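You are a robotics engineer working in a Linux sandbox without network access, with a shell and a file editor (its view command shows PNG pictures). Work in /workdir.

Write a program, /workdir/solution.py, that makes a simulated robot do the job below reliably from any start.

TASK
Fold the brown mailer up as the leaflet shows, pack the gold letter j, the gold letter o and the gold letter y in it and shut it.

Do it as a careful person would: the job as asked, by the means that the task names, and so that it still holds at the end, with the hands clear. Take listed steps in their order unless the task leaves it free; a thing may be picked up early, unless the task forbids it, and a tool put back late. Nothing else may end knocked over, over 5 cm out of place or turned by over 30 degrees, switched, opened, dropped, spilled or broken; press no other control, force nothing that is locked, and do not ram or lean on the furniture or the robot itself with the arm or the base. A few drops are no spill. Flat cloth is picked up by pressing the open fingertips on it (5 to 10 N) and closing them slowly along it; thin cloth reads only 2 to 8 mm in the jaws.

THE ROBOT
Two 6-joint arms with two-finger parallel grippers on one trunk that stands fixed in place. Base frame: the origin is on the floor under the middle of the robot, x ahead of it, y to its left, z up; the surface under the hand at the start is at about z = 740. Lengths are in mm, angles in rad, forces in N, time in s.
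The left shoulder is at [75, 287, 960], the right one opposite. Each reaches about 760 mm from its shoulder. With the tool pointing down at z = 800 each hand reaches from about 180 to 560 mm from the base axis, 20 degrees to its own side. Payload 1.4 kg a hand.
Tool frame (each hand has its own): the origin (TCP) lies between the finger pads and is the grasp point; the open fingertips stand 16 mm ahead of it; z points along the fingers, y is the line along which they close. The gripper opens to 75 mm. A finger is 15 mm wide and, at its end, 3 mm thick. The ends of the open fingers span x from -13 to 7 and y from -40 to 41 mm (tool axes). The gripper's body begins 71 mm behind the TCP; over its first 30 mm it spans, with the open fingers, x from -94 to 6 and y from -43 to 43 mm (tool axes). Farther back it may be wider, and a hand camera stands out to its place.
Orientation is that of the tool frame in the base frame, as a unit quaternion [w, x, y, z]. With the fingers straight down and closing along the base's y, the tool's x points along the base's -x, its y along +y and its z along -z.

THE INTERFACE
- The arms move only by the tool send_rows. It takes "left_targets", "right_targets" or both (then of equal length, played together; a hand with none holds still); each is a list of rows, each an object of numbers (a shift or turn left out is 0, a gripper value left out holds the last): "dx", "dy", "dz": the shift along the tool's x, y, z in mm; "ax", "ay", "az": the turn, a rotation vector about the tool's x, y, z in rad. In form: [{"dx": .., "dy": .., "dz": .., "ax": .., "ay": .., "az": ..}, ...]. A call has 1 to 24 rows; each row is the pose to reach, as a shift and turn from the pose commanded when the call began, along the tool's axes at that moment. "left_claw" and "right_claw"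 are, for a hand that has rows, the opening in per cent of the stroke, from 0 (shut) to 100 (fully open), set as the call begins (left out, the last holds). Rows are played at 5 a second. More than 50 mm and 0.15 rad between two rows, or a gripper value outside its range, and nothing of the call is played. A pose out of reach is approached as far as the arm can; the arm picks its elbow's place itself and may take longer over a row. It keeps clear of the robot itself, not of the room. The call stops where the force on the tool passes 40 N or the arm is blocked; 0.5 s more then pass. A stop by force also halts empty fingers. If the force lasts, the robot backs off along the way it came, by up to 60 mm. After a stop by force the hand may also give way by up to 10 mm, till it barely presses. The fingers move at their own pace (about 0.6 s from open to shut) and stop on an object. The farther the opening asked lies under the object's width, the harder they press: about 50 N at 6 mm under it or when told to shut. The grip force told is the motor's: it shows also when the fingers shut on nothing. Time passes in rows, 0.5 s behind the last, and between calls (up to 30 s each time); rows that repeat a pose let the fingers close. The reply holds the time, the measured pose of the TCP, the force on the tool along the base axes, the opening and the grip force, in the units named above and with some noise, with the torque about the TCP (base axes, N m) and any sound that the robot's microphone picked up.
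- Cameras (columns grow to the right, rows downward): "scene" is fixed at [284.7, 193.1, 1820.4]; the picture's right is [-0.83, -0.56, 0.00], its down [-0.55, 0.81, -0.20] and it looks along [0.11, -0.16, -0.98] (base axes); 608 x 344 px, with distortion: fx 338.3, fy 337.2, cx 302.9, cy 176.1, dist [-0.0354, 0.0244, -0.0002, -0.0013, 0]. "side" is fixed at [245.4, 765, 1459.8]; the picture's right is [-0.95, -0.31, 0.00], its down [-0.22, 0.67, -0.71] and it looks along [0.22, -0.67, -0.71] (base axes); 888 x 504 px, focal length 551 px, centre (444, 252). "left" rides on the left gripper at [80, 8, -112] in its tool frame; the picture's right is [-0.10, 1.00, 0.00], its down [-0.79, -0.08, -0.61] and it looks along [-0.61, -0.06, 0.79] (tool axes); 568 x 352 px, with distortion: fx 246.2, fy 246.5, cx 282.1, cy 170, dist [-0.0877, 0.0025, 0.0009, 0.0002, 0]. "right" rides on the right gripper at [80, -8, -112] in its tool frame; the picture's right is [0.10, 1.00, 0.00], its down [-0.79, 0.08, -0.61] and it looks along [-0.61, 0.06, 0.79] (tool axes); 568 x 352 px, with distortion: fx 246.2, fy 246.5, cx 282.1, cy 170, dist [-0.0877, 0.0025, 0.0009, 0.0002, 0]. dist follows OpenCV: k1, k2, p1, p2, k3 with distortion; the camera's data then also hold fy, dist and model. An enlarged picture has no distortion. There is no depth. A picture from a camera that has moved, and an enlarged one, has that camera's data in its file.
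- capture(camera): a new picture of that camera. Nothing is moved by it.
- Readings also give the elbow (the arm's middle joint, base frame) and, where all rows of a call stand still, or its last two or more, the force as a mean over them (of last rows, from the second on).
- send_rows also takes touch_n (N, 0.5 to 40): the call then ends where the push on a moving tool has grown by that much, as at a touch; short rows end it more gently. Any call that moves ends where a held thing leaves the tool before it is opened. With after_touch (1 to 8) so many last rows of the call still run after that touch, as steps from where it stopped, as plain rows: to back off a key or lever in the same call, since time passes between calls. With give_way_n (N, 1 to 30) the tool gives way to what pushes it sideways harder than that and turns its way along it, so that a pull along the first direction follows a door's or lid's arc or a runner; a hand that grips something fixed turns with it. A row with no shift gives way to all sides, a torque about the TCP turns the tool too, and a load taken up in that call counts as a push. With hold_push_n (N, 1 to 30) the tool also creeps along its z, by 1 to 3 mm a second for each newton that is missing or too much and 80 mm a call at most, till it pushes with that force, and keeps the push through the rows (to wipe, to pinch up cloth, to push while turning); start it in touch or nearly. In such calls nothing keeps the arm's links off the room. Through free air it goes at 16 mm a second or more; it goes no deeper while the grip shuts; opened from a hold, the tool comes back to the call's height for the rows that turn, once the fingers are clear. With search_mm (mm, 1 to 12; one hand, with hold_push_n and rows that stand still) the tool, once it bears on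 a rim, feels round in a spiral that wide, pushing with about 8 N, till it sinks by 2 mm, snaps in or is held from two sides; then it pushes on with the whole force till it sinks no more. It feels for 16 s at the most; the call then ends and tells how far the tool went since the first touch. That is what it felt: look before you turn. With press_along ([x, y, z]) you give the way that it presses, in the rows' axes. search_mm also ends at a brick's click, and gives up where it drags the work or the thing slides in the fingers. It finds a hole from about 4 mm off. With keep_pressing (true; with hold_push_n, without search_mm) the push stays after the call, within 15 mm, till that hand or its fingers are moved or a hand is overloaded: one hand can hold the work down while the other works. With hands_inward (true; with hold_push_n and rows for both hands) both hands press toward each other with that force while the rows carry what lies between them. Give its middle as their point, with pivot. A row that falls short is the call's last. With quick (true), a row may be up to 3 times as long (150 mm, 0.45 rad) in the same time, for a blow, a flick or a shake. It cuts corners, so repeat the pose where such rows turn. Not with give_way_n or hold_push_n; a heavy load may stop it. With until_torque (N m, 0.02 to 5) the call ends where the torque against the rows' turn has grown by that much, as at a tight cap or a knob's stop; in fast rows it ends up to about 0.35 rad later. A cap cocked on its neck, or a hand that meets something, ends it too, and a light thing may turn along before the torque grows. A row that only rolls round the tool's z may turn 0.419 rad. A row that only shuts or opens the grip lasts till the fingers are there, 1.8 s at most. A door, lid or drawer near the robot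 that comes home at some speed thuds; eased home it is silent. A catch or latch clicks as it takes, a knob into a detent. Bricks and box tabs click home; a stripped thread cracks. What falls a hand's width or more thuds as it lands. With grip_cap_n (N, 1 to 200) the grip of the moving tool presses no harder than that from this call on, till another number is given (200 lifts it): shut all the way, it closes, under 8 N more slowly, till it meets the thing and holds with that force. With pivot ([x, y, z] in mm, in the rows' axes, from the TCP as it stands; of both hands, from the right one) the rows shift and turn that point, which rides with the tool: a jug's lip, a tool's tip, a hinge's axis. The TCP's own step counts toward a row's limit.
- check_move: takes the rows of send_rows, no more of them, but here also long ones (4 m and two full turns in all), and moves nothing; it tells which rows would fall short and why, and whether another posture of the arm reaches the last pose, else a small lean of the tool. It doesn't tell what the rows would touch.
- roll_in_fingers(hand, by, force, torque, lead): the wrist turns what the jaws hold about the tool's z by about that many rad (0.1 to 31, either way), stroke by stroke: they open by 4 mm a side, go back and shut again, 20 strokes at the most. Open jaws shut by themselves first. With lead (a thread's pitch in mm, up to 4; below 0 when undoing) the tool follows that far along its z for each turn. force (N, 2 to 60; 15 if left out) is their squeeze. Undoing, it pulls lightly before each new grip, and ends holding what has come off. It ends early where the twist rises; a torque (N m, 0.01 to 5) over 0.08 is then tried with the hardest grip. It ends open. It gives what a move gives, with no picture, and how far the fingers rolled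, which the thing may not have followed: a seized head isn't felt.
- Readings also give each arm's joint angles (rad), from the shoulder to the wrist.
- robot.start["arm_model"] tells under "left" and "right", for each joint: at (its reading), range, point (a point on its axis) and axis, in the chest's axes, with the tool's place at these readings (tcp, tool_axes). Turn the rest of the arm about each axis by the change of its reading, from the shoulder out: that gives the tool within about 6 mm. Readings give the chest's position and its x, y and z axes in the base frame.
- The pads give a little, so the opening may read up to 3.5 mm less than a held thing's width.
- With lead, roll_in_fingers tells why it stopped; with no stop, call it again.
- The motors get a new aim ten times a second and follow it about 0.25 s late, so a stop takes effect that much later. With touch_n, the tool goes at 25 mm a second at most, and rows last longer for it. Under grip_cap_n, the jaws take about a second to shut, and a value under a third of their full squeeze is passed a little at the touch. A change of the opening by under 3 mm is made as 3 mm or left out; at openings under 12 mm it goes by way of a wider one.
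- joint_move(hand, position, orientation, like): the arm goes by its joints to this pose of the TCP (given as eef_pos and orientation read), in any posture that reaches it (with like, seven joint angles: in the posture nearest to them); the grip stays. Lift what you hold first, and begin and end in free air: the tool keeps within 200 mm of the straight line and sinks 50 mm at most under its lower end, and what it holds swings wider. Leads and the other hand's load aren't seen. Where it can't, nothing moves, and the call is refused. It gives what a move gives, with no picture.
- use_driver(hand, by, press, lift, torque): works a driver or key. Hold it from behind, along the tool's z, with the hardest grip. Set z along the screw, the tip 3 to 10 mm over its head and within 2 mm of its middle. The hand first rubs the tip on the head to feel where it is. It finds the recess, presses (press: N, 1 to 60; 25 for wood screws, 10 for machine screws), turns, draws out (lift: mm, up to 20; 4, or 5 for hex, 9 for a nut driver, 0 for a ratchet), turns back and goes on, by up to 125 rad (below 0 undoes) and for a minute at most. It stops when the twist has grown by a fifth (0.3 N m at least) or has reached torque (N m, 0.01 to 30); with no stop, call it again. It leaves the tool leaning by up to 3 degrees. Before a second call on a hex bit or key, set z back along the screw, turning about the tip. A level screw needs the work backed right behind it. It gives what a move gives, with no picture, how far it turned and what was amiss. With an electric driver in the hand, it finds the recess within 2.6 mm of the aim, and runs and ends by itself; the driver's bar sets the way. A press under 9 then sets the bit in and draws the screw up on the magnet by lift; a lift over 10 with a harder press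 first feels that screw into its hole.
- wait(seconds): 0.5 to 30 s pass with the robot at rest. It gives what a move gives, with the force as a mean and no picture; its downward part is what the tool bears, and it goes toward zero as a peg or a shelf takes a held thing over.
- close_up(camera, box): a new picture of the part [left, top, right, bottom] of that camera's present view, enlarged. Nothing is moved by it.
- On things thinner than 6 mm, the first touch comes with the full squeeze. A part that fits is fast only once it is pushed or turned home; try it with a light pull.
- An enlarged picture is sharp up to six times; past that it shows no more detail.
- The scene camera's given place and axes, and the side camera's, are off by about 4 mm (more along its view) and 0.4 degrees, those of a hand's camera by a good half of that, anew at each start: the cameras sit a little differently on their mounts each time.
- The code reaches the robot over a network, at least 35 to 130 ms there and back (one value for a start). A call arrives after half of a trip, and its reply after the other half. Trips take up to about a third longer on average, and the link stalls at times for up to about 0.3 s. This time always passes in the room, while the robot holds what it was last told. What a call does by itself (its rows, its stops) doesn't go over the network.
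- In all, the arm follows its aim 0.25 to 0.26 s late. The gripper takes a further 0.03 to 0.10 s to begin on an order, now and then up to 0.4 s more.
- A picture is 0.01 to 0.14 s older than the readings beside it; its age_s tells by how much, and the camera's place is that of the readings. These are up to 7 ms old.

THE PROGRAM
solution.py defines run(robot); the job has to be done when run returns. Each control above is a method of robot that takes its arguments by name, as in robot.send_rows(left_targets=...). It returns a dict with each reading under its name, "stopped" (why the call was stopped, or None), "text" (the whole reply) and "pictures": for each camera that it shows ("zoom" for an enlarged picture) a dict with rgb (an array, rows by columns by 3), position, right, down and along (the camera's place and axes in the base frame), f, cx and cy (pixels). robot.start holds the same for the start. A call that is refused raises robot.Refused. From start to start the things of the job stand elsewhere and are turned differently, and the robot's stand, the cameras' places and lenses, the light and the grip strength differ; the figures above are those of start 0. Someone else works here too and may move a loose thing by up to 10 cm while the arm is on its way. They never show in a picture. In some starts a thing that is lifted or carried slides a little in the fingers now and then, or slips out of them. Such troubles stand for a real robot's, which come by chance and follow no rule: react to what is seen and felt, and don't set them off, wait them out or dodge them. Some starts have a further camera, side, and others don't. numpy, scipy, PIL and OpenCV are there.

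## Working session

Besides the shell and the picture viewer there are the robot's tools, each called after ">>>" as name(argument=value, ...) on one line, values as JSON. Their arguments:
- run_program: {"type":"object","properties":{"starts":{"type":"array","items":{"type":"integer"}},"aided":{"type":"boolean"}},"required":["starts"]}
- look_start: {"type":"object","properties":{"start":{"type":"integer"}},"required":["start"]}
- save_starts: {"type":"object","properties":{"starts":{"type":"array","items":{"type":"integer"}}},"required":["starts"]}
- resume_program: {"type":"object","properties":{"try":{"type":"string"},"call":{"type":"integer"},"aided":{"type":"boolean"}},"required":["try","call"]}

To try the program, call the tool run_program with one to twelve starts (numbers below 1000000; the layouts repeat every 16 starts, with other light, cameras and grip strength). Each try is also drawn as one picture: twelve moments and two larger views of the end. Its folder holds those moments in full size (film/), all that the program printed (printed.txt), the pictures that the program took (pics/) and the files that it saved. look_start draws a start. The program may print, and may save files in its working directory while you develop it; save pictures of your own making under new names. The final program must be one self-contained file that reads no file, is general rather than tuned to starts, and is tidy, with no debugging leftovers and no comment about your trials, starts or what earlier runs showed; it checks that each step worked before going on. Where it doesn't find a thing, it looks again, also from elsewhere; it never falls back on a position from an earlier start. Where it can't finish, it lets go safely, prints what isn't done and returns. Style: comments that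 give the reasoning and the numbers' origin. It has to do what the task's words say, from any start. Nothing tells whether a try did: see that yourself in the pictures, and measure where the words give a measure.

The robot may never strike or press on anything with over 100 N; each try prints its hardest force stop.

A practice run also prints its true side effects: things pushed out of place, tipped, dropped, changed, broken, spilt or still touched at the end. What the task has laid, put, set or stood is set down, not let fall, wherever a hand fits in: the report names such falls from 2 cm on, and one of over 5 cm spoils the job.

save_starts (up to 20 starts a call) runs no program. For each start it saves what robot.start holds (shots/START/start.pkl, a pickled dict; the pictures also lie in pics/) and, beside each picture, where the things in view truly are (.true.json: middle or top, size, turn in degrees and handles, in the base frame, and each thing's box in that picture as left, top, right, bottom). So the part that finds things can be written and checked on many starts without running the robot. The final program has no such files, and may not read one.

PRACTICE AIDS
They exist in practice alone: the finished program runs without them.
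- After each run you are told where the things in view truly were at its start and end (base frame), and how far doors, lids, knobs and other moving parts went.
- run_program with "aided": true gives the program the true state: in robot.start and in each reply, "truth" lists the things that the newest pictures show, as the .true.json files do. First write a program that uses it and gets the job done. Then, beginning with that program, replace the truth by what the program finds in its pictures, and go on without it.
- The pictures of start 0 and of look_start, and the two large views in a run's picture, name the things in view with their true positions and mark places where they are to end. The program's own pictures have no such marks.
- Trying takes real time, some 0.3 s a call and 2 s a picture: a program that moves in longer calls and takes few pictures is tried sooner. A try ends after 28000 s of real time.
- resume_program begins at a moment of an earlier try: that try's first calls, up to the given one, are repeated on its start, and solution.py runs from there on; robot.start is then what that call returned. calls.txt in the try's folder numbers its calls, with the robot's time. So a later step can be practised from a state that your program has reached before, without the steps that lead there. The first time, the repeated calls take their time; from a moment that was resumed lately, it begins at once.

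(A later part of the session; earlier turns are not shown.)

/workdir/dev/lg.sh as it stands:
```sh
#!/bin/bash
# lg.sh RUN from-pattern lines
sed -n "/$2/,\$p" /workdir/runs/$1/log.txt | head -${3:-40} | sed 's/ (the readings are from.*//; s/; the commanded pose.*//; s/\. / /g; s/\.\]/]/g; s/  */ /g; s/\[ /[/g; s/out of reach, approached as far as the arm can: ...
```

```bash
cd /workdir; for s in 109 111 113; do echo "== $s"; dev/lg.sh 055_start$s "kept crease_flaps" 45 170; done
```

```text
== 109
217 == kept crease_flaps t=424 box[379 194 -1] t0 Li=20 Lfe=90 Lo=42
220 look moved [-0.2 -0.5 0.1] err [0 -2.2 0.2] share 1.00 268
226 look moved [0.2 -7.7 -0.8] err [-0.4 -2.1 0.2] share 0.94 279
232 wall 0+48 lean 4 l [-84 96 50] F [-1 1 2] w 2.2 box[393 185 21] t0 Lfe=91 F=47
233 seen 48 l [-87 97 50] F [-1 1 2] w 2.2 
242 wall 18+48 lean 11 l [-63 96 49] F [-1 0 3] w 2.2 box[394 185 21] t0 Lfe=91 F=67
243 seen 67 l [-63 97 49] F [-1 0 3] w 2.2 
252 wall 30+47 lean 16 l [-50 97 46] F [-2 -0 2] w 2.2 box[395 185 21] t0 Lfe=91 F=78
253 seen 79 l [-50 97 46] F [-2 -0 2] w 2.2 
262 wall 36+47 lean 18 l [-43 96 43] F [-2 -0 3] w 2.2 box[395 184 21] t0 Lfe=90 F=84
263 seen 85 l [-43 97 43] F [-2 -0 3] w 2.2 
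272 wall 40+46 lean 19 l [-40 96 41] F [-2 0 3] w 2.2 box[395 183 20] t0 Lfe=90 F=88
273 seen 88 l [-40 98 41] F [-2 0 3] w 2.2 
277 front held r [-7 -68 75] F [-3 -0 10] w 61.4 box[395 183 20] t0 Rfe=90 F=88
280 front up 8 r [-2 -68 74] F [-4 -1 11] w 61.4 box[395 183 20] t0 Rfe=89 F=92
286 wall 0+72 lean -19 l [59 97 52] F [-1 -0 7] w 2.2 box[395 183 21] t0 Lbe=90 B=71
287 seen 70 l [60 96 52] F [-1 -0 7] w 2.2 
296 wall 27+65 lean -9 l [39 96 45] F [-2 1 9] w 2.2 box[395 183 20] t0 Lbe=90 B=92
297 look moved [0.2 3.1 -0.4] err [0.4 2 0 ] share 0.98 132
297 seen 92 l [38 94 45] F [-2 1 9] w 2.2 
300 both held 11 r [-2 -71 67] F [1 -0 15] w 61.4 box[395 183 20] t0 Rfe=87 Rbe=89 B=92
303 helper off l [40 205 156] F [-0 -1 1] w 30.1 box[395 183 20] t0 B=92 F=89 Lid=-1
305 look moved [-1.6 0.3 -0.4] err [-1.2 2.3 -0.4] share 0.97 192
306 up l [-23 116 63] F [-2 10 3] w 6.1 box[400 166 25] t5 Lt=2 Lo=55 Li=24
307 r 11.6 phi -14 l [-27 123 79] F [-0 3 -2] w 44.2 Lt=2 Li=20 Lo=57
308 r 13.6 phi -1 l [-26 120 81] F [-1 9 1] w 43.5 Lt=1 Li=19 Lo=58
309 r 19.5 phi 24 l [-22 112 86] F [-1 16 7] w 42.9 Lt=1 Li=19 Lo=58
310 r 15.7 phi 44 l [-22 110 80] F [-4 17 9] w 42.9 Lt=2 Li=21 Lo=57
311 r 9.6 phi 102 l [-24 112 68] F [-3 14 6] w 42.9 Lt=3 Li=25 Lo=54
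312 r 11.4 phi 158 l [-25 117 60] F [-2 10 3] w 43.2 Lt=3 Li=26 Lo=54
313 r 15.8 phi -173 l [-25 123 56] F [-2 10 3] w 43.2 Lt=4 Li=26 Lo=53
314 rolled l [-24 131 56] F [-1 8 2] w 43.5 box[421 136 26] t1 Lt=4 Li=27 Lo=53
315 palm l [22 97 27] F [-0 1 0] w 40.3 box[426 128 25] t0 Lo=76 Lt=2 Li=20
316 closed l [24 97 25] F [0 1 0] w 14.4 box[426 128 25] t0 Lo=72 Lt=3 Li=23
318 jaws 0.0 l [6 99 3] F [-5 1 13] w 0.0 box[426 128 25] t0 Lo=73 Lt=3 Li=24
319 jaws 10.0 l [6 103 3] F [-5 1 15] w 9.9 box[426 128 25] t0 Lo=72 Lt=3 Li=24
320 jaws 0.0 l [6 99 3] F [-5 1 11] w 0.0 box[426 128 25] t0 Lo=73 Lt=3 Li=23
321 jaws 9.4 l [6 104 3] F [-6 3 16] w 9.9 box[426 128 25] t0 Lo=72 Lt=3 Li=23
322 jaws 0.0 l [6 99 3] F [-4 1 11] w 0.0 box[426 128 25] t0 Lo=73 Lt=3 Li=23
323 jaws 10.6 l [6 104 3] F [-5 1 14] w 10.9 box[426 128 25] t0 Lo=72 Lt=3 Li=23
324 jaws 16.0 l [6 106 3] F [-6 2 15] w 15.7 box[426 128 25] t0 Lo=72 Lt=3 Li=23
325 jaws 10.0 l [7 104 3] F [-3 1 11] w 9.3 box[426 128 25] t0 Lo=72 Lt=3 Li=23
326 jaws 0.0 l [7 100 3] F [-4 -1 14] w 0.0 box[426 128 25] t0 Lo=74 Lt=3 Li=23
327 jaws 9.7 l [6 103 3] F [-5 0 14] w 9.9 box[426 128 25] t0 Lo=72 Lt=3 Li=23
327 !! retreat Setback('the tabs did not click') ['build_left_wall', 'roll_in', 'seat_tabs'] box[426 128 25] t0 Lo=72 Rbe=138 Rfe=128 B=92 Lbe=89 Lfe=89 Lid=-4 F=91 Li=23
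== 111
205 == kept crease_flaps t=394 box[360 194 1] t0 Li=20 Lfe=89 Lo=42 Lbe=89
214 look moved [-1.3 -4.4 -1.3] err [-0.1 -1.2 -0.5] share 0.98 206
220 wall 0+51 lean 7 l [-80 95 52] F [-2 2 4] w 2.3 box[388 186 21] t0 Lfe=91 F=50
221 seen 51 l [-80 95 52] F [-2 2 4] w 2.3 
230 wall 20+51 lean 16 l [-57 96 50] F [-2 1 4] w 2.3 box[387 186 20] t0 Lfe=91 F=71
231 seen 71 l [-56 95 50] F [-2 1 4] w 2.3 
240 wall 32+48 lean 17 l [-45 97 47] F [-3 0 4] w 2.3 box[386 187 20] t0 Lfe=91 F=80
241 seen 81 l [-45 96 47] F [-3 0 4] w 2.3 
250 wall 38+48 lean 21 l [-39 95 44] F [2 1 2] w 2.3 box[385 187 20] t0 Lfe=90 F=86
251 seen 87 l [-38 95 44] F [2 1 2] w 2.3 
255 front held r [-7 -67 76] F [-5 -3 11] w 61.7 box[385 187 20] t0 Rfe=90 F=86
258 front up 8 r [-0 -67 74] F [-3 -1 11] w 61.7 box[385 187 20] t0 Rfe=88 F=92
261 look moved [-0.6 -1.7 0.3] err [-0.8 -2.2 -0 ] share 0.99 140
264 wall 0+66 lean -14 l [62 98 50] F [2 0 1] w 2.3 box[382 186 22] t0 Lbe=90 B=64
265 look moved [-2.5 3.7 1.1] err [-0.4 0.5 -0.9] share 1.00 202
265 seen 63 l [66 93 50] F [2 0 1] w 2.3 
274 wall 23+69 lean -13 l [38 98 43] F [1 1 4] w 2.3 box[379 186 24] t0 Lbe=89 B=91
275 look moved [-3.3 3.2 1.2] err [-2 0.5 -1.1] share 0.97 138
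275 seen 91 l [43 94 43] F [1 1 4] w 2.3 
278 both held 8 r [-0 -65 68] F [-2 -1 15] w 61.7 box[379 186 24] t0 Rbe=94 Rfe=88 B=91
281 helper off l [42 202 156] F [0 -1 -0] w 30.2 box[379 186 24] t0 B=91 F=91 Lid=-0
284 up l [-22 109 62] F [-1 3 -0] w 6.5 box[379 186 24] t0 Lt=-1 Lo=88 Li=18
285 r 12.6 phi -10 l [-25 122 80] F [-0 1 -1] w 44.3 Lt=-0 Li=18 Lo=88
286 r 14.7 phi 12 l [-25 117 82] F [-1 5 1] w 44.1 Lt=-0 Lo=90 Li=18
287 r 10.8 phi 25 l [-27 116 78] F [-1 7 1] w 43.9 Lt=1 Li=18 Lo=90
288 r 11.1 phi 68 l [-34 111 74] F [-2 8 1] w 43.7 Lt=2 Li=18 Lo=90
289 r 10.1 phi 89 l [-33 111 71] F [-1 6 2] w 43.9 Lt=1 Li=18 Lo=90
290 r 11.4 phi 123 l [-31 111 65] F [-1 5 3] w 44.1 Lt=1 Lo=90 Li=18
291 r 14.5 phi 142 l [-30 112 60] F [-1 2 1] w 44.3 Lt=1 Lo=90 Li=18
292 rolled l [-28 114 57] F [-0 1 1] w 44.5 box[379 175 28] t0 Lt=1 Lo=90 Li=18
293 palm l [31 114 38] F [-3 9 14] w 39.4 box[396 161 21] t0 Lo=91 Lt=20 Li=18
294 closed l [26 104 27] F [2 3 3] w 14.2 box[396 161 21] t0 Lo=90 Lt=7 Li=18
296 jaws 0.0 l [8 112 3] F [-1 2 9] w 0.0 box[397 161 21] t0 Lo=90 Lt=6
297 jaws 10.0 l [8 118 3] F [1 3 8] w 9.7 box[397 161 21] t0 Lo=88 Lt=6
298 jaws 0.0 l [8 114 3] F [1 2 5] w 0.0 box[397 161 21] t0 Lo=90 Lt=6
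299 jaws 9.4 l [8 120 4] F [-2 3 11] w 9.5 box[397 161 21] t0 Lo=87 Lt=6
300 jaws 0.0 l [7 115 3] F [0 2 6] w 0.0 box[397 161 21] t0 Lo=90 Lt=6
301 jaws 10.6 l [7 121 4] F [-1 3 9] w 10.6 box[397 161 21] t0 Lo=87 Lt=6
302 jaws 16.0 l [7 123 4] F [-2 4 9] w 15.3 box[397 161 21] t0 Lo=86 Lt=6
303 jaws 10.0 l [7 121 4] F [-1 3 9] w 10.1 box[397 161 21] t0 Lo=87 Lt=6
304 jaws 0.0 l [6 117 3] F [-1 1 7] w 0.0 box[397 161 21] t0 Lo=88 Lt=6
305 jaws 9.7 l [6 122 4] F [-1 3 10] w 9.7 box[397 161 21] t0 Lo=86 Lt=6
305 !! retreat Setback('the tabs did not click') ['build_left_wall', 'roll_in', 'seat_tabs'] box[397 161 21] t0 Lo=86 Rfe=132 Lfe=89 Rbe=91 Lbe=90 Lt=6 F=92 B=89 Ro=17
315 look moved [6.6 -29.6 -2.8] err [-0.5 0.3 -0.4] share 0.99 376
315 survey [397 161 21] F=54/nan B=44/nan Lo=22/49 Lt=48/7 Li=44/20
== 113
209 == kept crease_flaps t=416 box[413 278 1] t0 Li=21 Lfe=89 Lo=42 Lbe=87
218 look moved [5.3 4.1 -0.3] err [-0.4 -1.2 0.4] share 0.97 246
224 wall 0+51 lean 7 l [-79 96 53] F [-0 1 5] w 2.0 box[391 199 21] t0 Lfe=91 F=50
225 seen 51 l [-80 94 53] F [-0 1 5] w 2.0 
234 wall 20+51 lean 16 l [-57 96 50] F [-2 0 3] w 2.0 box[390 200 21] t0 Lfe=91 F=71
235 seen 72 l [-57 95 50] F [-2 0 3] w 2.0 
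244 wall 32+48 lean 17 l [-46 96 46] F [-2 1 3] w 2.0 box[389 202 21] t0 Lfe=90 F=81
245 seen 81 l [-46 95 46] F [-2 1 3] w 2.0 
254 wall 38+48 lean 21 l [-38 95 43] F [-2 1 4] w 2.0 box[388 203 20] t0 Lfe=91 F=87
255 seen 88 l [-38 95 43] F [-2 1 4] w 2.0 
259 front held r [-7 -69 75] F [-3 -2 10] w 61.5 box[388 203 20] t0 Rfe=86 F=87
262 front up 9 r [-2 -69 74] F [-4 -3 10] w 61.7 box[388 203 20] t0 Rfe=85 F=91
265 look moved [0.3 -1 0.2] err [0.5 -2.2 0.4] share 0.98 178
268 wall 0+69 lean -17 l [64 96 53] F [1 1 4] w 2.0 box[387 203 21] t0 Lbe=90 B=68
269 seen 68 l [65 94 53] F [1 1 4] w 2.0 
278 wall 25+67 lean -11 l [41 95 47] F [-1 -0 8] w 2.0 box[387 203 21] t0 Lbe=90 B=92
279 look moved [0.3 11 -0.2] err [0.3 9.2 0.2] share 0.93 128
279 seen 92 l [41 84 47] F [-1 -0 8] w 2.0 
282 both held 16 r [-2 -78 67] F [1 -0 14] w 61.4 box[387 203 21] t0 Rbe=82 Rfe=84 B=92
285 helper off l [43 192 157] F [-0 -0 0] w 30.1 box[387 203 21] t0 B=92 Lid=-1 F=88
287 look moved [-3 -5.9 -0.8] err [-2.7 3.2 -0.6] share 0.93 192
289 up l [-23 108 64] F [1 1 0] w 6.1 box[387 203 21] t0 Lt=-0 Lo=84 Li=20
290 r 14.0 phi -0 l [-24 120 81] F [0 2 -1] w 44.0 Lt=-0 Li=20 Lo=85
291 r 16.6 phi 11 l [-25 117 84] F [-2 4 0] w 43.9 Lt=-0 Li=20 Lo=86
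292 r 17.7 phi 39 l [-26 109 82] F [-3 7 2] w 43.5 Lt=3 Li=20 Lo=90
293 r 14.0 phi 68 l [-29 108 75] F [-1 7 2] w 43.5 Lt=3 Li=20 Lo=90
294 r 13.0 phi 91 l [-29 108 69] F [-2 8 5] w 43.5 Lt=2 Li=20 Lo=90
295 r 15.1 phi 124 l [-27 108 62] F [-3 7 4] w 43.7 Lt=1 Lo=90 Li=19
296 r 16.6 phi 134 l [-27 109 60] F [-0 2 1] w 44.0 Lt=1 Lo=90 Li=19
297 rolled l [-25 110 57] F [0 1 -0] w 44.0 box[387 195 23] t0 Lt=1 Lo=90 Li=19
298 palm l [37 109 40] F [-3 8 14] w 39.3 box[404 178 15] t0 Lo=90 Lt=13 Li=25
299 closed l [26 102 27] F [1 2 0] w 14.1 box[404 178 15] t0 Lo=90 Lt=2 Li=21
301 jaws 0.0 l [10 109 2] F [-0 1 8] w 0.0 box[404 177 15] t0 Lo=90 Lt=1
302 jaws 10.0 l [10 114 3] F [0 3 8] w 9.7 box[404 177 15] t0 Lo=88 Lt=1
303 jaws 0.0 l [9 110 2] F [1 1 4] w 0.0 box[404 177 15] t0 Lo=90 Lt=1
304 jaws 9.4 l [9 116 3] F [-2 3 10] w 9.7 box[404 177 15] t0 Lo=88 Lt=1
305 jaws 0.0 l [8 113 2] F [-0 2 5] w 0.0 box[404 177 15] t0 Lo=89 Lt=1
306 jaws 10.6 l [8 119 3] F [-2 4 10] w 10.5 box[404 177 15] t0 Lo=86 Lt=1
307 jaws 16.0 l [8 121 3] F [-1 4 10] w 15.1 box[404 177 15] t0 Lo=86 Lt=1
308 jaws 10.0 l [8 118 3] F [-1 4 7] w 9.9 box[404 177 15] t0 Lo=86 Lt=1
309 jaws 0.0 l [7 114 2] F [-1 4 7] w 0.0 box[404 177 15] t0 Lo=88 Lt=1
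310 jaws 9.7 l [7 120 2] F [-2 4 11] w 9.5 box[404 177 15] t0 Lo=86 Lt=1
310 !! retreat Setback('the tabs did not click') ['build_left_wall', 'roll_in', 'seat_tabs'] box[404 177 15] t0 Rfe=118 Lfe=89 Lo=86 Rbe=86 Lbe=89 F=90 B=87 Ro=9
328 look moved [10 -34.2 -5 ] err [0.5 -0.6 0.4] share 0.96 368
328 survey [405 177 16] F=54/nan B=44/nan Lo=45/49 Lt=2/2 Li=29/20
```

```bash
cd /workdir; for s in 108 110 123 114 111; do echo "== $s"; grep -E "^[0-9]+ (up | r |rolled|palm|closed|jaws|!!|\*|== kept build)" runs/055_start$s/log.txt | sed 's/ (the readings are from.*//; s/; the commanded pose.*//; s/\. / /g; s/\.\]/]/g; s/  */ /g; s/\[ /[/g' | cut -c1-130 | head -${N:-62}; done > /tmp/o.txt; head -110 /tmp/o.txt; echo; cat runs/054_start96/log.txt | head -30 | cut -c1-140
```

```text
== 108
283 !! retreat Setback('the mailer has been moved') ['build_left_wall', 'roll_in', 'roll_flap', 'approach'] box[389 189 23] t0 Rbe
323 up l [-22 106 64] F [1 1 -1] w 6.5 box[391 190 22] t0 Lt=1 Li=18 Lo=76
324 r 15.0 phi 4 l [-26 119 82] F [0 1 -1] w 44.5 Lt=1 Li=18 Lo=80
325 r 24.0 phi 30 l [-25 107 87] F [-0 0 -0] w 44.5 Lt=1 Li=18 Lo=87
326 r 29.4 phi 44 l [-25 99 88] F [-1 2 -0] w 44.5 Lt=5 Li=23 Lo=90
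327 r 28.3 phi 56 l [-25 97 84] F [-1 4 3] w 44.1 Lt=11 Li=31 Lo=90
328 r 30.4 phi 70 l [-25 92 78] F [-2 4 7] w 44.5 Lt=33 Li=40 Lo=90
329 r 32.1 phi 99 l [-23 88 63] F [1 -1 5] w 44.5 Lt=94 Lo=90 Li=32
330 r 36.2 phi 113 l [-21 87 55] F [-1 -1 5] w 44.8 Lt=98 Lo=90 Li=42
331 rolled l [-19 92 44] F [1 -2 4] w 44.8 box[391 189 22] t0 Lt=98 Lo=89 Li=65
332 palm l [19 83 27] F [-1 -2 2] w 39.9 box[391 191 22] t0 Lo=89 Li=67 Lt=96
333 closed l [23 81 29] F [-3 1 4] w 18.6 box[392 194 21] t0 Li=86 Lo=89 Lt=82
335 jaws 0.0 l [23 86 24] F [-10 -1 25] w 8.7 box[392 194 20] t0 Lo=90 Li=98 Lt=83
345 == kept build_left_wall t=628 box[386 209 19] t0 Lt=83 Lfe=90 Lo=90 Li=96 Lbe=90 F=90
357 up r [-22 -114 61] F [-1 -2 0] w 6.1 box[383 176 24] t0 Rt=1 Ro=75 Ri=18
358 r 8.9 phi -22 r [-24 -123 76] F [-0 -1 -1] w 44.1 Rt=1 Ri=18 Ro=84
359 r 17.0 phi 30 r [-24 -111 82] F [0 -2 0] w 44.1 Rt=3 Ri=19 Ro=90
360 r 21.3 phi 38 r [-24 -107 84] F [-2 -4 1] w 44.1 Rt=7 Ri=25 Ro=90
361 r 22.9 phi 49 r [-25 -103 83] F [-3 -5 3] w 44.1 Rt=13 Ri=33 Ro=90
362 r 23.7 phi 60 r [-25 -100 81] F [1 -4 7] w 44.1 Rt=25 Ri=38 Ro=90
363 r 35.5 phi 112 r [-24 -87 55] F [-2 -1 2] w 44.5 Rt=96 Ro=89 Ri=33
364 r 35.5 phi 121 r [-23 -90 51] F [-1 -0 3] w 44.5 Rt=98 Ro=89 Ri=42
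365 rolled r [-21 -93 48] F [-3 0 3] w 44.5 box[383 177 24] t0 Rt=98 Ro=89 Ri=48
366 palm r [18 -86 25] F [0 1 0] w 40.7 box[386 175 24] t0 Ro=89 Ri=59 Rt=98
367 closed r [20 -88 26] F [-1 -0 0] w 15.6 box[387 177 25] t0 Ri=99 Ro=90 Rt=74
369 jaws 0.0 r [21 -90 19] F [-7 -2 20] w 8.4 box[387 178 25] t0 Ro=90 Ri=108 Rt=72
370 jaws 10.0 r [23 -88 16] F [-5 -1 19] w 9.9 box[387 179 26] t0 Ro=90 Ri=90 Rt=91
382 == kept build_right_wall t=694 box[381 148 -0] t0 Lt=84 Lfe=90 Lo=90 Li=95 Lbe=90
397 !! retreat Setback('stopped in row 1 (right hand): the force on the tool passed its limit at 40 N
607 !! retreat Setback("a pose was out of the left arm's reach") ['close_lid', 'shut_lid', 'follow', 'go'] box[484 116 -5] t0 Lid=
632 !! retreat Setback("a pose was out of the left arm's reach") ['close_lid', 'shut_lid', 'follow', 'go'] box[484 116 -5] t0 Lid=
644 !! retreat Unfinished('shutting the lid did not work in four attempts') ['attempt'] box[484 116 -5] t0 
== 110
299 up l [-22 108 64] F [-1 2 -0] w 6.5 box[388 191 21] t0 Lt=-0 Lo=85 Li=19
300 r 15.8 phi 0 l [-24 120 83] F [0 1 -1] w 44.4 Lt=-0 Li=19 Lo=87
301 r 20.2 phi 24 l [-24 112 85] F [-1 3 0] w 44.2 Lt=4 Li=20 Lo=90
302 r 18.7 phi 35 l [-25 109 83] F [-2 7 2] w 43.9 Lt=11 Li=28 Lo=90
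303 r 17.2 phi 58 l [-25 106 78] F [-4 7 6] w 43.9 Lt=28 Li=34 Lo=90
304 r 18.2 phi 73 l [-25 103 74] F [-3 7 8] w 44.2 Lt=56 Lo=90 Li=31
305 r 26.7 phi 97 l [-23 94 65] F [-0 2 4] w 44.4 Lt=82 Lo=90 Li=32
306 r 29.3 phi 119 l [-22 95 55] F [-1 -2 6] w 44.6 Lt=99 Lo=90 Li=38
307 rolled l [-20 96 51] F [-1 -1 4] w 44.6 box[389 189 22] t0 Lt=99 Lo=90 Li=46
308 palm l [20 86 29] F [-0 -0 1] w 39.6 box[389 189 22] t0 Lo=90 Li=58 Lt=98
309 closed l [22 86 29] F [-5 4 10] w 19.0 box[390 189 21] t0 Li=84 Lo=90 Lt=83
310 !! retreat Setback('stopped in row 4 (left hand): the force on the tool passed its limit at 44 N
337 !! retreat Setback('the fingers missed the ear') ['build_left_wall', 'carry_by_ear', 'pinch', 'expect'] box[413 117 20] t0 Lbe
347 !! retreat Setback('the fingers missed the ear') ['build_left_wall', 'carry_by_ear', 'pinch', 'expect'] box[413 117 20] t0 Lbe
357 !! retreat Setback('the fingers missed the ear') ['build_left_wall', 'carry_by_ear', 'pinch', 'expect'] box[413 117 20] t0 Lbe
362 !! retreat Unfinished('raising front and back and locking the left wall did not work in four attempts') ['attempt'] box[413 11
== 123
294 up l [-21 108 63] F [-0 2 1] w 6.6 box[389 189 21] t0 Lt=-0 Lo=88 Li=19
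295 r 13.7 phi -6 l [-24 121 81] F [0 0 -1] w 44.4 Lt=-0 Li=19 Lo=88
296 r 17.6 phi 17 l [-23 115 84] F [-1 5 -0] w 44.1 Lt=4 Li=19 Lo=90
297 r 13.2 phi 30 l [-24 114 80] F [-1 7 1] w 44.1 Lt=6 Li=19 Lo=90
298 r 15.0 phi 58 l [-26 108 77] F [-1 9 6] w 43.8 Lt=9 Li=19 Lo=90
299 r 14.7 phi 62 l [-26 108 77] F [-5 10 13] w 43.8 Lt=10 Li=19 Lo=90
300 r 16.3 phi 68 l [-7 106 76] F [-4 11 19] w 44.1 Lt=30 Lo=91 Li=19
301 r 21.3 phi 91 l [-3 100 69] F [-3 11 23] w 44.1 Lt=98 Lo=91 Li=17
302 !! retreat Setback('stopped in row 3 (left hand): the force on the tool passed its limit at 42 N
328 !! retreat Setback('the mailer has been moved') ['build_left_wall', 'prop_walls', 'raise_wall', 'pinch'] box[521 239 24] t0 Lf
381 up l [-21 99 75] F [-4 5 14] w 7.0 box[387 193 27] t0 Lt=94 Lo=83 Li=8
382 r 11.0 phi 1 l [-26 120 78] F [0 1 0] w 43.8 Lt=68 Li=20 Lo=66
383 r 18.8 phi 36 l [-26 109 82] F [-0 0 -0] w 43.8 Lt=66 Li=19 Lo=69
384 r 26.5 phi 49 l [-25 100 84] F [-1 2 2] w 43.8 Lt=66 Li=19 Lo=72
385 r 28.4 phi 62 l [-25 95 81] F [-0 1 1] w 43.8 Lt=71 Li=20 Lo=74
386 r 24.4 phi 81 l [-26 96 72] F [0 -0 0] w 43.8 Lt=83 Li=23 Lo=71
387 r 22.9 phi 88 l [-25 98 69] F [-1 3 13] w 43.8 Lt=79 Li=30 Lo=71
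388 r 22.6 phi 96 l [-26 98 66] F [-5 7 23] w 44.1 Lt=74 Li=36 Lo=72
389 rolled l [-27 98 65] F [-9 9 34] w 44.1 box[387 193 27] t0 Lt=68 Li=44 Lo=72
390 !! retreat Setback('stopped in row 2 (left hand): the force on the tool passed its limit at 48 N
416 !! retreat Setback('the mailer has been moved') ['build_left_wall', 'prop_walls', 'raise_wall', 'pinch'] box[462 131 -10] t0 L
421 !! retreat Unfinished('raising front and back and locking the left wall did not work in four attempts') ['attempt'] box[462 13
== 114
137 !! retreat Setback("a panel's end slips from the finger") ['stand_first_ear', 'straddle'] box[340 113 22] t0 
408 up l [-23 110 61] F [1 3 0] w 6.4 box[391 180 24] t0 Lt=-1 Lo=85 Li=19
409 r 12.1 phi -9 l [-26 122 80] F [-0 1 -1] w 44.4 Lt=-0 Lo=84 Li=19
410 r 19.4 phi 28 l [-26 111 84] F [0 2 -2] w 44.2 Lt=-1 Lo=90 Li=19
411 r 17.5 phi 33 l [-27 111 83] F [-3 6 1] w 44.0 Lt=-1 Lo=90 Li=19
412 r 10.3 phi 66 l [-28 111 74] F [-1 6 0] w 44.0 Lt=-1 Lo=90 Li=19
413 r 10.3 phi 104 l [-29 111 68] F [-1 7 2] w 44.0 Lt=-1 Lo=90 Li=19
414 r 12.5 phi 129 l [-28 111 63] F [-1 5 3] w 44.2 Lt=-1 Lo=90 Li=19
415 r 14.8 phi 143 l [-28 112 60] F [-0 2 1] w 44.4 Lt=-1 Lo=90 Li=19
416 rolled l [-26 113 57] F [-0 3 1] w 44.4 box[392 170 26] t0 Lt=0 Lo=90 Li=19
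417 !! retreat Setback('stopped in row 7 (left hand): the force on the tool passed its limit at 40 N
474 !! retreat Setback('the fingers missed the ear') ['build_left_wall', 'prop_walls', 'raise_wall', 'pinch'] box[412 170 28] t0 L
539 !! retreat Setback("a pose was out of the left arm's reach") ['build_left_wall', 'roll_in', 'roll_flap', 'go'] box[406 176 31]
589 up l [-19 101 79] F [-4 8 13] w 6.7 box[393 191 22] t0 Lt=35 Li=20 Lo=90
590 r 16.7 phi 6 l [-22 118 84] F [-0 1 -0] w 43.5 Lt=15 Li=20 Lo=85
591 r 25.1 phi 33 l [-22 106 87] F [-2 1 0] w 43.5 Lt=15 Li=20 Lo=90
592 r 30.1 phi 44 l [-23 99 89] F [-0 2 -0] w 43.5 Lt=21 Li=26 Lo=90
593 r 30.1 phi 56 l [-23 95 84] F [-1 4 1] w 43.5 Lt=29 Li=34 Lo=90
594 r 30.1 phi 74 l [-23 91 76] F [0 2 5] w 43.7 Lt=45 Li=41 Lo=90
595 r 29.4 phi 101 l [-23 91 63] F [1 2 4] w 43.8 Lt=80 Lo=90 Li=40
596 r 31.2 phi 120 l [-23 94 54] F [0 -0 4] w 43.8 Lt=98 Lo=89 Li=41
597 rolled l [-22 96 48] F [-1 -1 4] w 44.0 box[396 187 22] t0 Lt=98 Lo=89 Li=52
598 palm l [21 88 27] F [-0 -1 1] w 40.0 box[396 187 22] t0 Lo=89 Li=62 Lt=98
599 closed l [23 87 28] F [-3 3 7] w 18.9 box[397 189 21] t0 Li=89 Lo=90 Lt=79
601 jaws 0.0 l [25 92 19] F [-8 1 24] w 8.4 box[397 188 21] t0 Lo=90 Li=109 Lt=71
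602 jaws 10.0 l [25 92 19] F [-6 3 26] w 11.1 box[397 189 21] t0 Lo=90 Li=110 Lt=69
603 jaws 0.0 l [25 92 19] F [-7 2 24] w 8.4 box[397 189 21] t0 Lo=90 Li=110 Lt=70
604 jaws 9.4 l [25 92 19] F [-5 5 26] w 10.4 box[397 189 21] t0 Lo=90 Li=110 Lt=69
605 jaws 0.0 l [25 92 19] F [-6 4 23] w 8.4 box[397 189 21] t0 Lo=90 Li=110 Lt=70
606 jaws 10.6 l [25 92 19] F [-6 3 26] w 10.6 box[397 189 21] t0 Lo=90 Li=110 Lt=69
607 jaws 16.0 l [26 90 19] F [-4 3 24] w 16.0 box[397 189 21] t0 Lo=90 Li=109 Lt=70
608 jaws 10.0 l [26 92 19] F [-5 3 24] w 10.8 box[398 189 21] t0 Lo=90 Li=110 Lt=69
609 jaws 0.0 l [26 92 19] F [-4 2 23] w 8.5 box[398 188 21] t0 Lo=90 Li=110 Lt=70
610 jaws 9.7 l [26 92 17] F [-3 2 20] w 10.4 box[398 188 21] t0 Lo=90 Li=90 Lt=90
619 == kept build_left_wall t=1137 box[398 188 21] t0 Lt=90 Lfe=90 Lo=90 Li=89 Lbe=90
629 up r [-20 -111 63] F [-3 -2 -0] w 5.9 box[382 180 23] t0 Ri=118 Rt=10 Ro=26

369  look moved [-0.1  0.5  0.2] err [-3.   0.3  0.1] share 0.95 172
371 wall held l [-19.  94.  22.] F [1. 0. 2.] w 8.6 box[388. 195.  24.] t0 
372  look moved [ 1.  -1.1  0.2] err [-2.9 -0.4  0.3] share 0.97 184
375  look moved [ 3.7  1.7 -0.2] err [-1.5  0.6 -0.5] share 0.87 162
377 under r [ -18. -174.   32.] F [-1. -2.  1.] w 5.3 box[383. 172.  22.] t0 Rt=3 Ri=26 Ro=26
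378 up r [ -21. -113.   63.] F [-3. -2. -1.] w 5.3 box[382. 174.  22.] t0 Rt=-0 Ri=16 Ro=79
379 follow [ 1. -2.  4.] r [ -23. -120.   63.] F [ 0. -1. -2.] w 44.2 box[381. 175.  22.] t0 
379    r 3.7 phi -172 box[381. 175.  22.] t0 Rt=-0 Ro=88 Ri=16
380 follow [ 4. -3.  7.] r [ -26. -116.   78.] F [ 1. -1. -1.] w 44.2 box[381. 174.  22.] t0 
380    r 12.0 phi 16 box[381. 174.  22.] t0 Rt=0 Ri=17 Ro=90
381 follow [ 4. -6.  4.] r [ -23. -109.   91.] F [ 2. -0. -1.] w 44.2 box[381. 174.  22.] t0 
381    r 26.4 phi 24 box[381. 174.  22.] t0 Rt=3 Ri=22 Ro=90
382 follow [ 6. -9.  3.] r [ -24. -102.   89.] F [-1. -3.  0.] w 43.9 box[381. 174.  22.] t0 
382    r 28.4 phi 40 box[381. 174.  22.] t0 Rt=8 Ri=32 Ro=90
383 follow [ 7. -9.  2.] r [-24. -97.  84.] F [-1. -2.  4.] w 44.2 box[381. 174.  22.] t0 
383    r 28.2 phi 55 box[381. 174.  22.] t0 Rt=14 Ri=45 Ro=90
384 follow [ 8. -7.  1.] r [-24. -94.  77.] F [ 1. -1.  6.] w 44.4 box[381. 174.  22.] t0 
384    r 27.6 phi 71 box[381. 174.  22.] t0 Rt=23 Ri=55 Ro=90
385 follow [ 9. -3.  5.] r [-24. -93.  63.] F [-2. -1.  4.] w 44.4 box[381. 174.  22.] t0 
385    r 28.1 phi 101 box[381. 174.  22.] t0 Rt=56 Ro=90 Ri=60
386 follow [9. 3. 6.] r [-23. -93.  55.] F [-2.  0.  4.] w 44.4 box[381. 174.  22.] t0 
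386    r 31.6 phi 118 box[381. 174.  22.] t0 Rt=76 Ro=90 Ri=57
387 follow [9. 9. 9.] r [-22. -94.  44.] F [-1. -0.  2.] w 40.6 box[381. 174.  22.] t0 
387    r 38.0 phi 137 box[381. 174.  22.] t0 Rt=94 Ro=89 Ri=54
388 follow [ 7. 11.  5.] r [-20. -84.  42.] F [-2. -1.  1.] w 31.7 box[383. 172.  22.] t0 
388    r 45.4 phi 135 box[383. 172.  22.] t0 Rt=94 Ri=51 Ro=89
389 follow [ 4.  9. -7.] r [-19. -79.  39.] F [-1. -2.  3.] w 36.0 box[383. 172.  22.] t0 
389    r 54.2 phi 134 box[383. 172.  22.] t0 Ri=48 Rt=96 Ro=90
390 shut r [-16. -89.  30.] F [-4. -3.  5.] w 21.4 box[383. 173.  22.] t0 Ri=72 Ro=90 Rt=92
391  * stopped in row 6 (right hand): the held thing left the tool; the commanded pose is now the measured one
```

```bash
cd /workdir; dev/lg.sh 055_start114 "kept build_left_wall" 36 130; echo; dev/lg.sh 055_start111 "kept build_left_wall" 75 130 | grep -v " r [0-9]"
```

```text
619 == kept build_left_wall t=1137 box[398 188 21] t0 Lt=90 Lfe=90 Lo=90 Li=89 Lbe=90
624 wall held l [-19 95 23] F [1 -0 1] w 8.7 box[398 188 21] t0 
629 up r [-20 -111 63] F [-3 -2 -0] w 5.9 box[382 180 23] t0 Ri=118 Rt=10 Ro=26
630 r 13.3 phi -2 r [-20 -120 80] F [-0 -2 0] w 44.1 Ri=90 Rt=6 Ro=27
631 r 24.8 phi 39 r [-21 -104 86] F [-0 -1 0] w 44.2 Ri=95 Rt=6 Ro=37
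632 r 37.3 phi 49 r [-25 -92 91] F [-0 -1 1] w 44.1 Ri=99 Rt=7 Ro=38
633 r 30.6 phi 64 r [-26 -93 81] F [1 -1 0] w 44.1 Ri=108 Rt=7 Ro=33
634 r 22.9 phi 93 r [-25 -98 67] F [-2 -2 -0] w 44.1 Ri=118 Ro=24 Rt=8
635 r 19.7 phi 124 r [-25 -104 58] F [-3 -2 2] w 44.1 Ri=122 Ro=15 Rt=8
636 r 16.9 phi 151 r [-25 -113 56] F [2 0 0] w 44.1 Ri=118 Ro=8 Rt=8
637 rolled r [-24 -118 56] F [3 1 0] w 44.1 box[381 177 23] t0 Ri=114 Ro=7 Rt=7
638 palm r [15 -93 29] F [-4 -1 3] w 41.3 box[388 179 25] t1 Ri=152 Ro=11 Rt=8
639 closed r [15 -92 29] F [-3 -0 3] w 14.3 box[389 179 25] t1 Ri=154 Ro=15 Rt=8
641 jaws 0.0 r [19 -96 8] F [-5 -2 17] w 2.7 box[389 179 25] t1 Ro=8 Ri=154 Rt=23
642 jaws 10.0 r [20 -93 8] F [-4 -1 16] w 9.4 box[390 179 25] t1 Ro=8 Ri=154 Rt=23
643 jaws 0.0 r [21 -90 8] F [-4 -1 16] w 2.2 box[390 179 25] t1 Ro=9 Ri=141 Rt=13
644 jaws 9.4 r [22 -87 9] F [-4 -0 16] w 8.5 box[390 179 25] t1 Ro=9 Ri=91 Rt=10
645 jaws 0.0 r [23 -89 9] F [-2 1 16] w 2.2 box[390 179 25] t1 Ro=9 Ri=91 Rt=10
646 jaws 10.6 r [23 -87 9] F [-3 -1 16] w 10.4 box[390 179 25] t1 Ro=9 Ri=91 Rt=10
647 jaws 16.0 r [24 -85 9] F [-2 -0 16] w 16.2 box[390 179 25] t1 Ro=9 Ri=91 Rt=10
648 jaws 10.0 r [24 -87 9] F [-1 -1 16] w 10.4 box[390 179 25] t1 Ro=9 Ri=91 Rt=10
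649 jaws 0.0 r [25 -88 9] F [-2 -1 14] w 2.2 box[391 179 25] t1 Ro=9 Ri=91 Rt=10
650 jaws 9.7 r [26 -87 9] F [-3 0 16] w 10.4 box[391 179 25] t1 Ro=9 Ri=91 Rt=10
650 !! retreat Setback('the tabs did not click') ['build_right_wall', 'roll_in', 'seat_tabs'] box[391 179 25] t1 Lfe=90 Lo=90 Li=9
660 look moved [11.1 4.3 3.1] err [-0.9 -0.9 -0.2] share 0.96 279
660 survey [391 177 25] Ro=6/nan Rt=44/nan Ri=61/nan
665 wall held l [-18 95 22] F [-0 1 0] w 8.7 box[390 179 25] t0 
669 look moved [3.9 1.5 0.5] err [-0.2 -0.6 0.1] share 0.98 226
671 up r [-20 -121 74] F [-5 -6 7] w 6.9 box[383 178 23] t0 Rt=13 Ri=103 Ro=62
672 r 14.8 phi 10 r [-24 -117 82] F [-1 -0 0] w 43.8 Ri=93 Rt=10 Ro=27
673 r 29.0 phi 45 r [-25 -99 87] F [-0 -0 -0] w 43.8 Ri=99 Rt=11 Ro=34
674 r 39.6 phi 51 r [-26 -89 91] F [-1 0 0] w 43.8 Ri=102 Rt=11 Ro=33
675 r 34.5 phi 68 r [-26 -88 80] F [-2 0 -0] w 43.8 Ri=111 Ro=29 Rt=11
676 r 28.2 phi 88 r [-27 -92 69] F [1 1 1] w 43.8 Ri=119 Ro=22 Rt=12
677 r 24.8 phi 126 r [-27 -100 55] F [-1 -0 -0] w 43.8 Ri=128 Ro=16 Rt=12
678 r 22.2 phi 151 r [-25 -110 51] F [-1 -1 1] w 43.8 Ri=125 Ro=14 Rt=12

376 == kept build_left_wall t=676 box[396 186 21] t0 Lt=84 Lfe=90 Lo=90 Li=96 Lbe=90
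381 wall held l [-19 95 22] F [-0 0 -1] w 8.6 box[396 186 21] t0 
386 up r [-25 -113 59] F [-1 -2 0] w 5.2 box[383 175 23] t0 Rt=1 Ro=76 Ri=18
394 rolled r [-26 -113 75] F [-6 -8 18] w 43.9 box[381 177 23] t0 Rt=7 Ri=18 Ro=90
395 palm r [40 -113 59] F [-2 -6 8] w 39.4 box[395 192 29] t0 Rt=11 Ro=90 Ri=26
396 closed r [42 -107 52] F [-1 -4 8] w 14.0 box[394 189 28] t0 Rt=10 Ro=90 Ri=27
398 jaws 0.0 r [39 -123 3] F [-2 -7 14] w 0.0 box[389 190 26] t0 Ro=90 Rt=8 Ri=19
399 jaws 10.0 r [38 -128 3] F [-1 -7 13] w 9.7 box[389 187 26] t0 Ro=90 Rt=8 Ri=19
400 jaws 0.0 r [39 -123 3] F [-1 -7 13] w 0.0 box[388 190 26] t0 Ro=90 Rt=8 Ri=19
401 jaws 9.4 r [39 -128 3] F [-2 -7 13] w 9.7 box[388 186 25] t0 Ro=90 Rt=8 Ri=19
402 jaws 0.0 r [39 -123 3] F [-1 -7 12] w 0.0 box[386 190 25] t0 Ro=90 Rt=8 Ri=19
403 jaws 10.6 r [38 -128 3] F [-1 -7 13] w 10.6 box[387 186 25] t0 Ro=90 Rt=8 Ri=19
404 jaws 16.0 r [38 -131 4] F [-3 -7 13] w 15.1 box[387 184 25] t0 Ro=90 Rt=7 Ri=19
405 jaws 10.0 r [38 -128 3] F [-0 -7 12] w 9.9 box[386 186 25] t1 Ro=90 Rt=7 Ri=19
406 jaws 0.0 r [39 -123 3] F [-2 -8 12] w 0.0 box[384 188 25] t1 Ro=90 Rt=7 Ri=19
407 jaws 9.7 r [39 -128 3] F [-2 -6 14] w 9.5 box[385 185 25] t1 Ro=90 Rt=7 Ri=19
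407 !! retreat Setback('the tabs did not click') ['build_right_wall', 'roll_in', 'seat_tabs'] box[385 185 25] t1 Lfe=90 Lo=90 Li=9
418 look moved [5.6 52.1 2.9] err [-2.5 0.2 -0.2] share 0.91 226
418 survey [370 221 25] Ro=6/nan Rt=42/nan Ri=41/nan
423 wall held l [-18 94 21] F [-1 0 -0] w 8.6 box[371 222 25] t0 
428 up r [-24 -110 57] F [-3 -1 0] w 5.8 box[383 171 23] t0 Rt=8 Ro=84 Ri=19
436 rolled r [-26 -111 76] F [-7 -6 18] w 43.6 box[378 177 22] t0 Rt=18 Ri=19 Ro=90
437 palm r [43 -100 85] F [-8 -6 16] w 39.1 box[407 200 34] t1 Rt=13 Ri=21 Ro=90
438 closed r [49 -102 59] F [3 -1 6] w 13.9 box[398 192 28] t1 Rt=14 Ro=90 Ri=22
440 jaws 0.0 r [53 -108 27] F [-1 -6 17] w 0.0 box[396 191 28] t0 Ro=90 Rt=37 Ri=39
441 jaws 10.0 r [48 -114 18] F [-1 -7 15] w 9.5 box[394 192 27] t0 Ro=90 Rt=34 Ri=24
442 jaws 0.0 r [40 -123 3] F [-2 -7 14] w 0.0 box[391 193 26] t0 Ro=90 Rt=16 Ri=19
443 jaws 9.4 r [39 -128 4] F [-0 -8 13] w 9.7 box[391 189 26] t0 Ro=90 Rt=15 Ri=19
444 jaws 0.0 r [40 -122 3] F [-0 -7 11] w 0.0 box[389 192 26] t0 Ro=90 Rt=15 Ri=19
445 jaws 10.6 r [39 -128 4] F [-1 -7 14] w 10.6 box[389 189 25] t0 Ro=90 Rt=15 Ri=19
446 jaws 16.0 r [40 -130 4] F [-2 -7 14] w 15.1 box[389 187 25] t1 Ro=90 Rt=15 Ri=19
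447 jaws 10.0 r [40 -128 3] F [-1 -7 12] w 9.9 box[388 188 25] t1 Ro=90 Rt=15 Ri=19
448 jaws 0.0 r [39 -122 3] F [-1 -8 11] w 0.0 box[386 191 25] t1 Ro=90 Rt=15 Ri=19
449 jaws 9.7 r [39 -128 4] F [-3 -7 12] w 9.7 box[387 188 25] t1 Ro=90 Rt=15 Ri=19
449 !! retreat Setback('the tabs did not click') ['build_right_wall', 'roll_in', 'seat_tabs'] box[387 188 25] t1 Lfe=90 Lo=90 Li=9
460 look moved [20.1 58.6 -1.5] err [-0.8 0.2 -0.5] share 0.98 226
460 survey [378 232 21] Ro=9/nan Rt=44/nan Ri=44/nan
465 wall held l [-18 94 24] F [1 -0 -0] w 8.8 box[379 232 21] t0 
470 up r [-24 -110 58] F [-2 -1 -2] w 5.9 box[381 169 22] t0 Rt=16 Ro=84 Ri=19
478 rolled r [-23 -99 51] F [-2 2 4] w 44.1 box[380 171 22] t0 Rt=98 Ro=89 Ri=47
479 palm r [20 -86 29] F [-2 1 2] w 40.1 box[384 169 23] t0 Ri=55 Ro=89 Rt=98
480 closed r [23 -89 30] F [-2 -2 1] w 16.4 box[384 173 23] t0 Ri=97 Ro=90 Rt=74
482 jaws 0.0 r [26 -89 19] F [-4 -2 20] w 8.6 box[384 175 24] t0 Ro=90 Ri=109 Rt=71
483 * heard: click, click
483 jaws 10.0 r [27 -89 17] F [-5 -3 21] w 10.1 box[385 175 24] t0 Ro=90 Ri=89 Rt=91
490 look moved [7.3 3 1.3] err [0.8 1.3 -0.3] share 1.00 145
496 survey [379 146 -1] Ro=91/nan Rt=9/nan Ri=78/nan
496 == kept build_right_wall t=883 box[378 147 -1] t0 Lt=85 Lfe=90 Lo=90 Li=95 Lbe=90
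500 letters y 0.96 [349 -206 -130] e[-3 1 0] o 0.96 [417 -262 -130] e[-4 0 0] j 0.95 [484 -318 -130] e[-4 1 0] 
500 plan j 1.2 slot -54 w15 lean 25 r [-194 -692 241] F [1 -1 0] w 25.7 
504 seen b 0.94 [485 -321 -130] e[-3 -2 0] t 0.95 [492 -326 -132] e[4 -7 -2] 
508 grip j r [118 -483 13] F [-2 0 1] w 13.1 
515 down j r [1 -31 10] F [-1 -2 2] w 8.8 
517 plan o 1.9 slot 0 w45 lean 25 r [-0 -36 101] F [-1 -1 -2] w 25.7 
```

```bash
cd /workdir; dev/lg.sh 055_start108 "kept build_right_wall" 100 165 | grep -v "^[0-9]* follow" | head -75
```

```text
382 == kept build_right_wall t=694 box[381 148 -0] t0 Lt=84 Lfe=90 Lo=90 Li=95 Lbe=90
386 letters y 0.98 [365 -138 -92] e[-3 1 -1] o 0.97 [454 -141 -92] e[-2 1 -1] j 0.97 [541 -145 -92] e[-2 0 -1] 
386 plan j 1.2 slot -54 w15 lean 25 r [-199 -694 244] F [0 0 -0] w 25.5 
390 seen b 0.95 [540 -146 -94] e[-3 -1 -3] t 0.93 [547 -145 -94] e[4 0 -3] 
394 grip j r [177 -305 13] F [2 1 -0] w 12.9 
395 * stops so far: 1, the hardest at 40 N | stopped in row 1 (right hand): the force on the tool passed its limit at 40 N
397 !! retreat Setback('stopped in row 1 (right hand): the force on the tool passed its limit at 40 N
402 survey [381 149 -1] 
408 inside {'j': [172.0, -290.0, 9.0], 'o': [81.0, -288.0, 9.0], 'y': [-7.0, -288.0, 9.0]}
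413 letters y 0.97 [365 -138 -92] e[-3 1 -1] o 0.97 [453 -142 -92] e[-3 -1 -1] j 0.96 [544 -145 -94] e[-3 -1 -1] 
417 letters y 0.97 [365 -138 -92] e[-3 1 -1] o 0.97 [454 -142 -92] e[-2 -1 -1] j 0.96 [544 -145 -94] e[-3 -1 -1] 
417 plan j 1.2 slot -54 w15 lean 25 r [-198 -695 242] F [1 -0 -1] w 28.9 
421 seen b 0.96 [544 -145 -96] e[-3 -1 -3] t 0.92 [551 -145 -96] e[4 -1 -3] 
425 grip j r [184 -306 12] F [4 2 0] w 9.9 
431 down j r [1 -32 10] F [1 -0 1] w 8.7 
433 plan o 2.0 slot 0 w45 lean 25 r [-1 -37 98] F [1 -0 -1] w 25.8 
433 travel tight {'room': 6, 'a': 11, 'b': 91, 'tried': 36}
437 seen b 0.86 [454 -144 -90] e[-2 -2 1] t 0.84 [463 -141 -90] e[7 1 1] 
441 grip o r [80 -289 13] F [0 0 0] w 42.2 
442 travel tight {'room': 3, 'a': 32, 'b': 3, 'tried': 40}
447 down o r [27 1 14] F [-1 -0 2] w 24.3 
449 plan y 1.8 slot 54 w15 lean 25 r [25 -4 105] F [2 5 -1] w 56.2 
452 seen b 0.92 [366 -139 -92] e[-2 0 -1] t 0.92 [377 -139 -92] e[9 0 -1] 
456 grip y r [-25 -289 13] F [-0 -0 1] w 12.9 
462 down y r [7 52 11] F [1 -0 1] w 7.2 
467 survey [382 149 -2] 
472 inside y 0.94 [32 50 -92] e[1 -1 -1] o 0.93 [30 -0 -104] e[1 0 2] j 0.89 [-12 -50 -2] e[0 -2 -4] {'j': [-12.0, -49.0, 3.0], 'o': [29.0, -0.0, 3.0], 'y': [31.0, 5
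473 == kept pack_letters t=882 box[382 148 -1] t0 Lt=84 Lfe=90 Lo=90 Li=95 Lbe=90
477 lid held l [62 53 183] F [1 2 1] w 2.7 box[381 147 -1] t0 Tk=-1 Lid=1
481 wing 80 r [33 -111 138] F [3 -1 -1] w 0.0 box[376 149 -2] t0 Rw=50 Lid=-0
482 wing over r [54 -42 135] F [-2 -1 1] w 0.0 box[382 147 -0] t1 Rw=172 Lid=2
492 lid held r [62 -55 179] F [-1 -1 -0] w 2.3 box[385 147 -1] t0 Tk=-0 Lid=-0
496 wing 80 l [30 112 144] F [5 4 1] w 0.0 box[379 145 2] t0 Lw=53 Lid=-0
497 wing over l [53 45 135] F [-2 -0 0] w 0.0 box[393 146 -2] t0 Lw=165 Lid=1
503 look moved [7.1 0.8 -0.7] err [-0.6 0.2 -0 ] share 1.00 217
503 survey [392 147 -2] Lw=86/86 Rw=88/nan
503 == kept fold_wings t=958 box[392 147 -2] t0 Lt=85 Lfe=90 Lw=86 Lo=90 Li=95
507 lid held r [62 -56 176] F [-1 -0 1] w 2.3 box[394 146 -2] t0 Tk=-0 Lid=-0
512 tuck r [27 -58 194] F [-2 -1 7] w 2.3 box[391 144 -0] t3 Tk=95 Lid=7
518 survey [391 147 -2] Tk=54/nan
518 == kept fold_tuck t=992 box[392 146 -1] t0 Lt=85 Lfe=90 Lw=85 Lo=90 Li=95
544 off l [-75 0 149] F [-0 -0 -2] w 70.3 box[463 122 -3] t0 Tk=62 Lid=27
548 look moved [71.2 -22.5 -1.4] err [-0.9 0.1 -0 ] share 0.99 168
548 survey [462 122 -3] Lid=30/nan Tk=68/nan
553 lid angle 40 40 1.00 91 l [-314 401 244] F [1 0 0] w 74.9 
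563 * left hand  (row 1: joint 4 at its end (1 is at the shoulder); short by 7.0 mm and 0.035 rad) | stops so far: 1, the hardest at 40 N
564 * left hand  (row 1: joint 4 at its end (1 is at the shoulder); short by 13.0 mm and 0.07 rad) | stops so far: 1, the hardest at 40 N
565 * left hand  (row 1: joint 4 at its end (1 is at the shoulder); short by 11.0 mm and 0.07 rad) | stops so far: 1, the hardest at 40 N
566 * left hand  (row 2: joint 4 at its end (1 is at the shoulder); short by 6.0 mm and 0.087 rad) | stops so far: 1, the hardest at 40 N
567 * left hand  (row 1: joint 4 at its end (1 is at the shoulder); short by 8.0 mm and 0.087 rad) | stops so far: 1, the hardest at 40 N
568 * left hand  (row 1: joint 4 at its end (1 is at the shoulder); short by 6.0 mm and 0.07 rad) | stops so far: 1, the hardest at 40 N
582 off l [-57 -6 151] F [-3 -0 -1] w 70.3 box[484 116 -5] t0 Tk=49 Lid=54
587 look moved [21.3 -4 -1.9] err [-0.9 0.6 0 ] share 0.99 175
587 survey [483 117 -5] Lid=57/nan Tk=49/nan
592 lid angle 56 56 0.99 86 l [-349 394 242] F [1 1 -0] w 74.9 
601 * left hand  (row 1: joint 4 at its end (1 is at the shoulder); short by 3.0 mm and 0.017 rad) | stops so far: 1, the hardest at 40 N
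602 * left hand  (row 1: joint 4 at its end (1 is at the shoulder); short by 10.0 mm and 0.07 rad) | stops so far: 1, the hardest at 40 N
603 * left hand  (row 1: joint 4 at its end (1 is at the shoulder); short by 9.0 mm and 0.052 rad) | stops so far: 1, the hardest at 40 N
604 * left hand  (row 1: joint 4 at its end (1 is at the shoulder); short by 6.0 mm and 0.052 rad) | stops so far: 1, the hardest at 40 N
605 * left hand  (row 1: joint 4 at its end (1 is at the shoulder); short by 13.0 mm and 0.087 rad) | stops so far: 1, the hardest at 40 N
```

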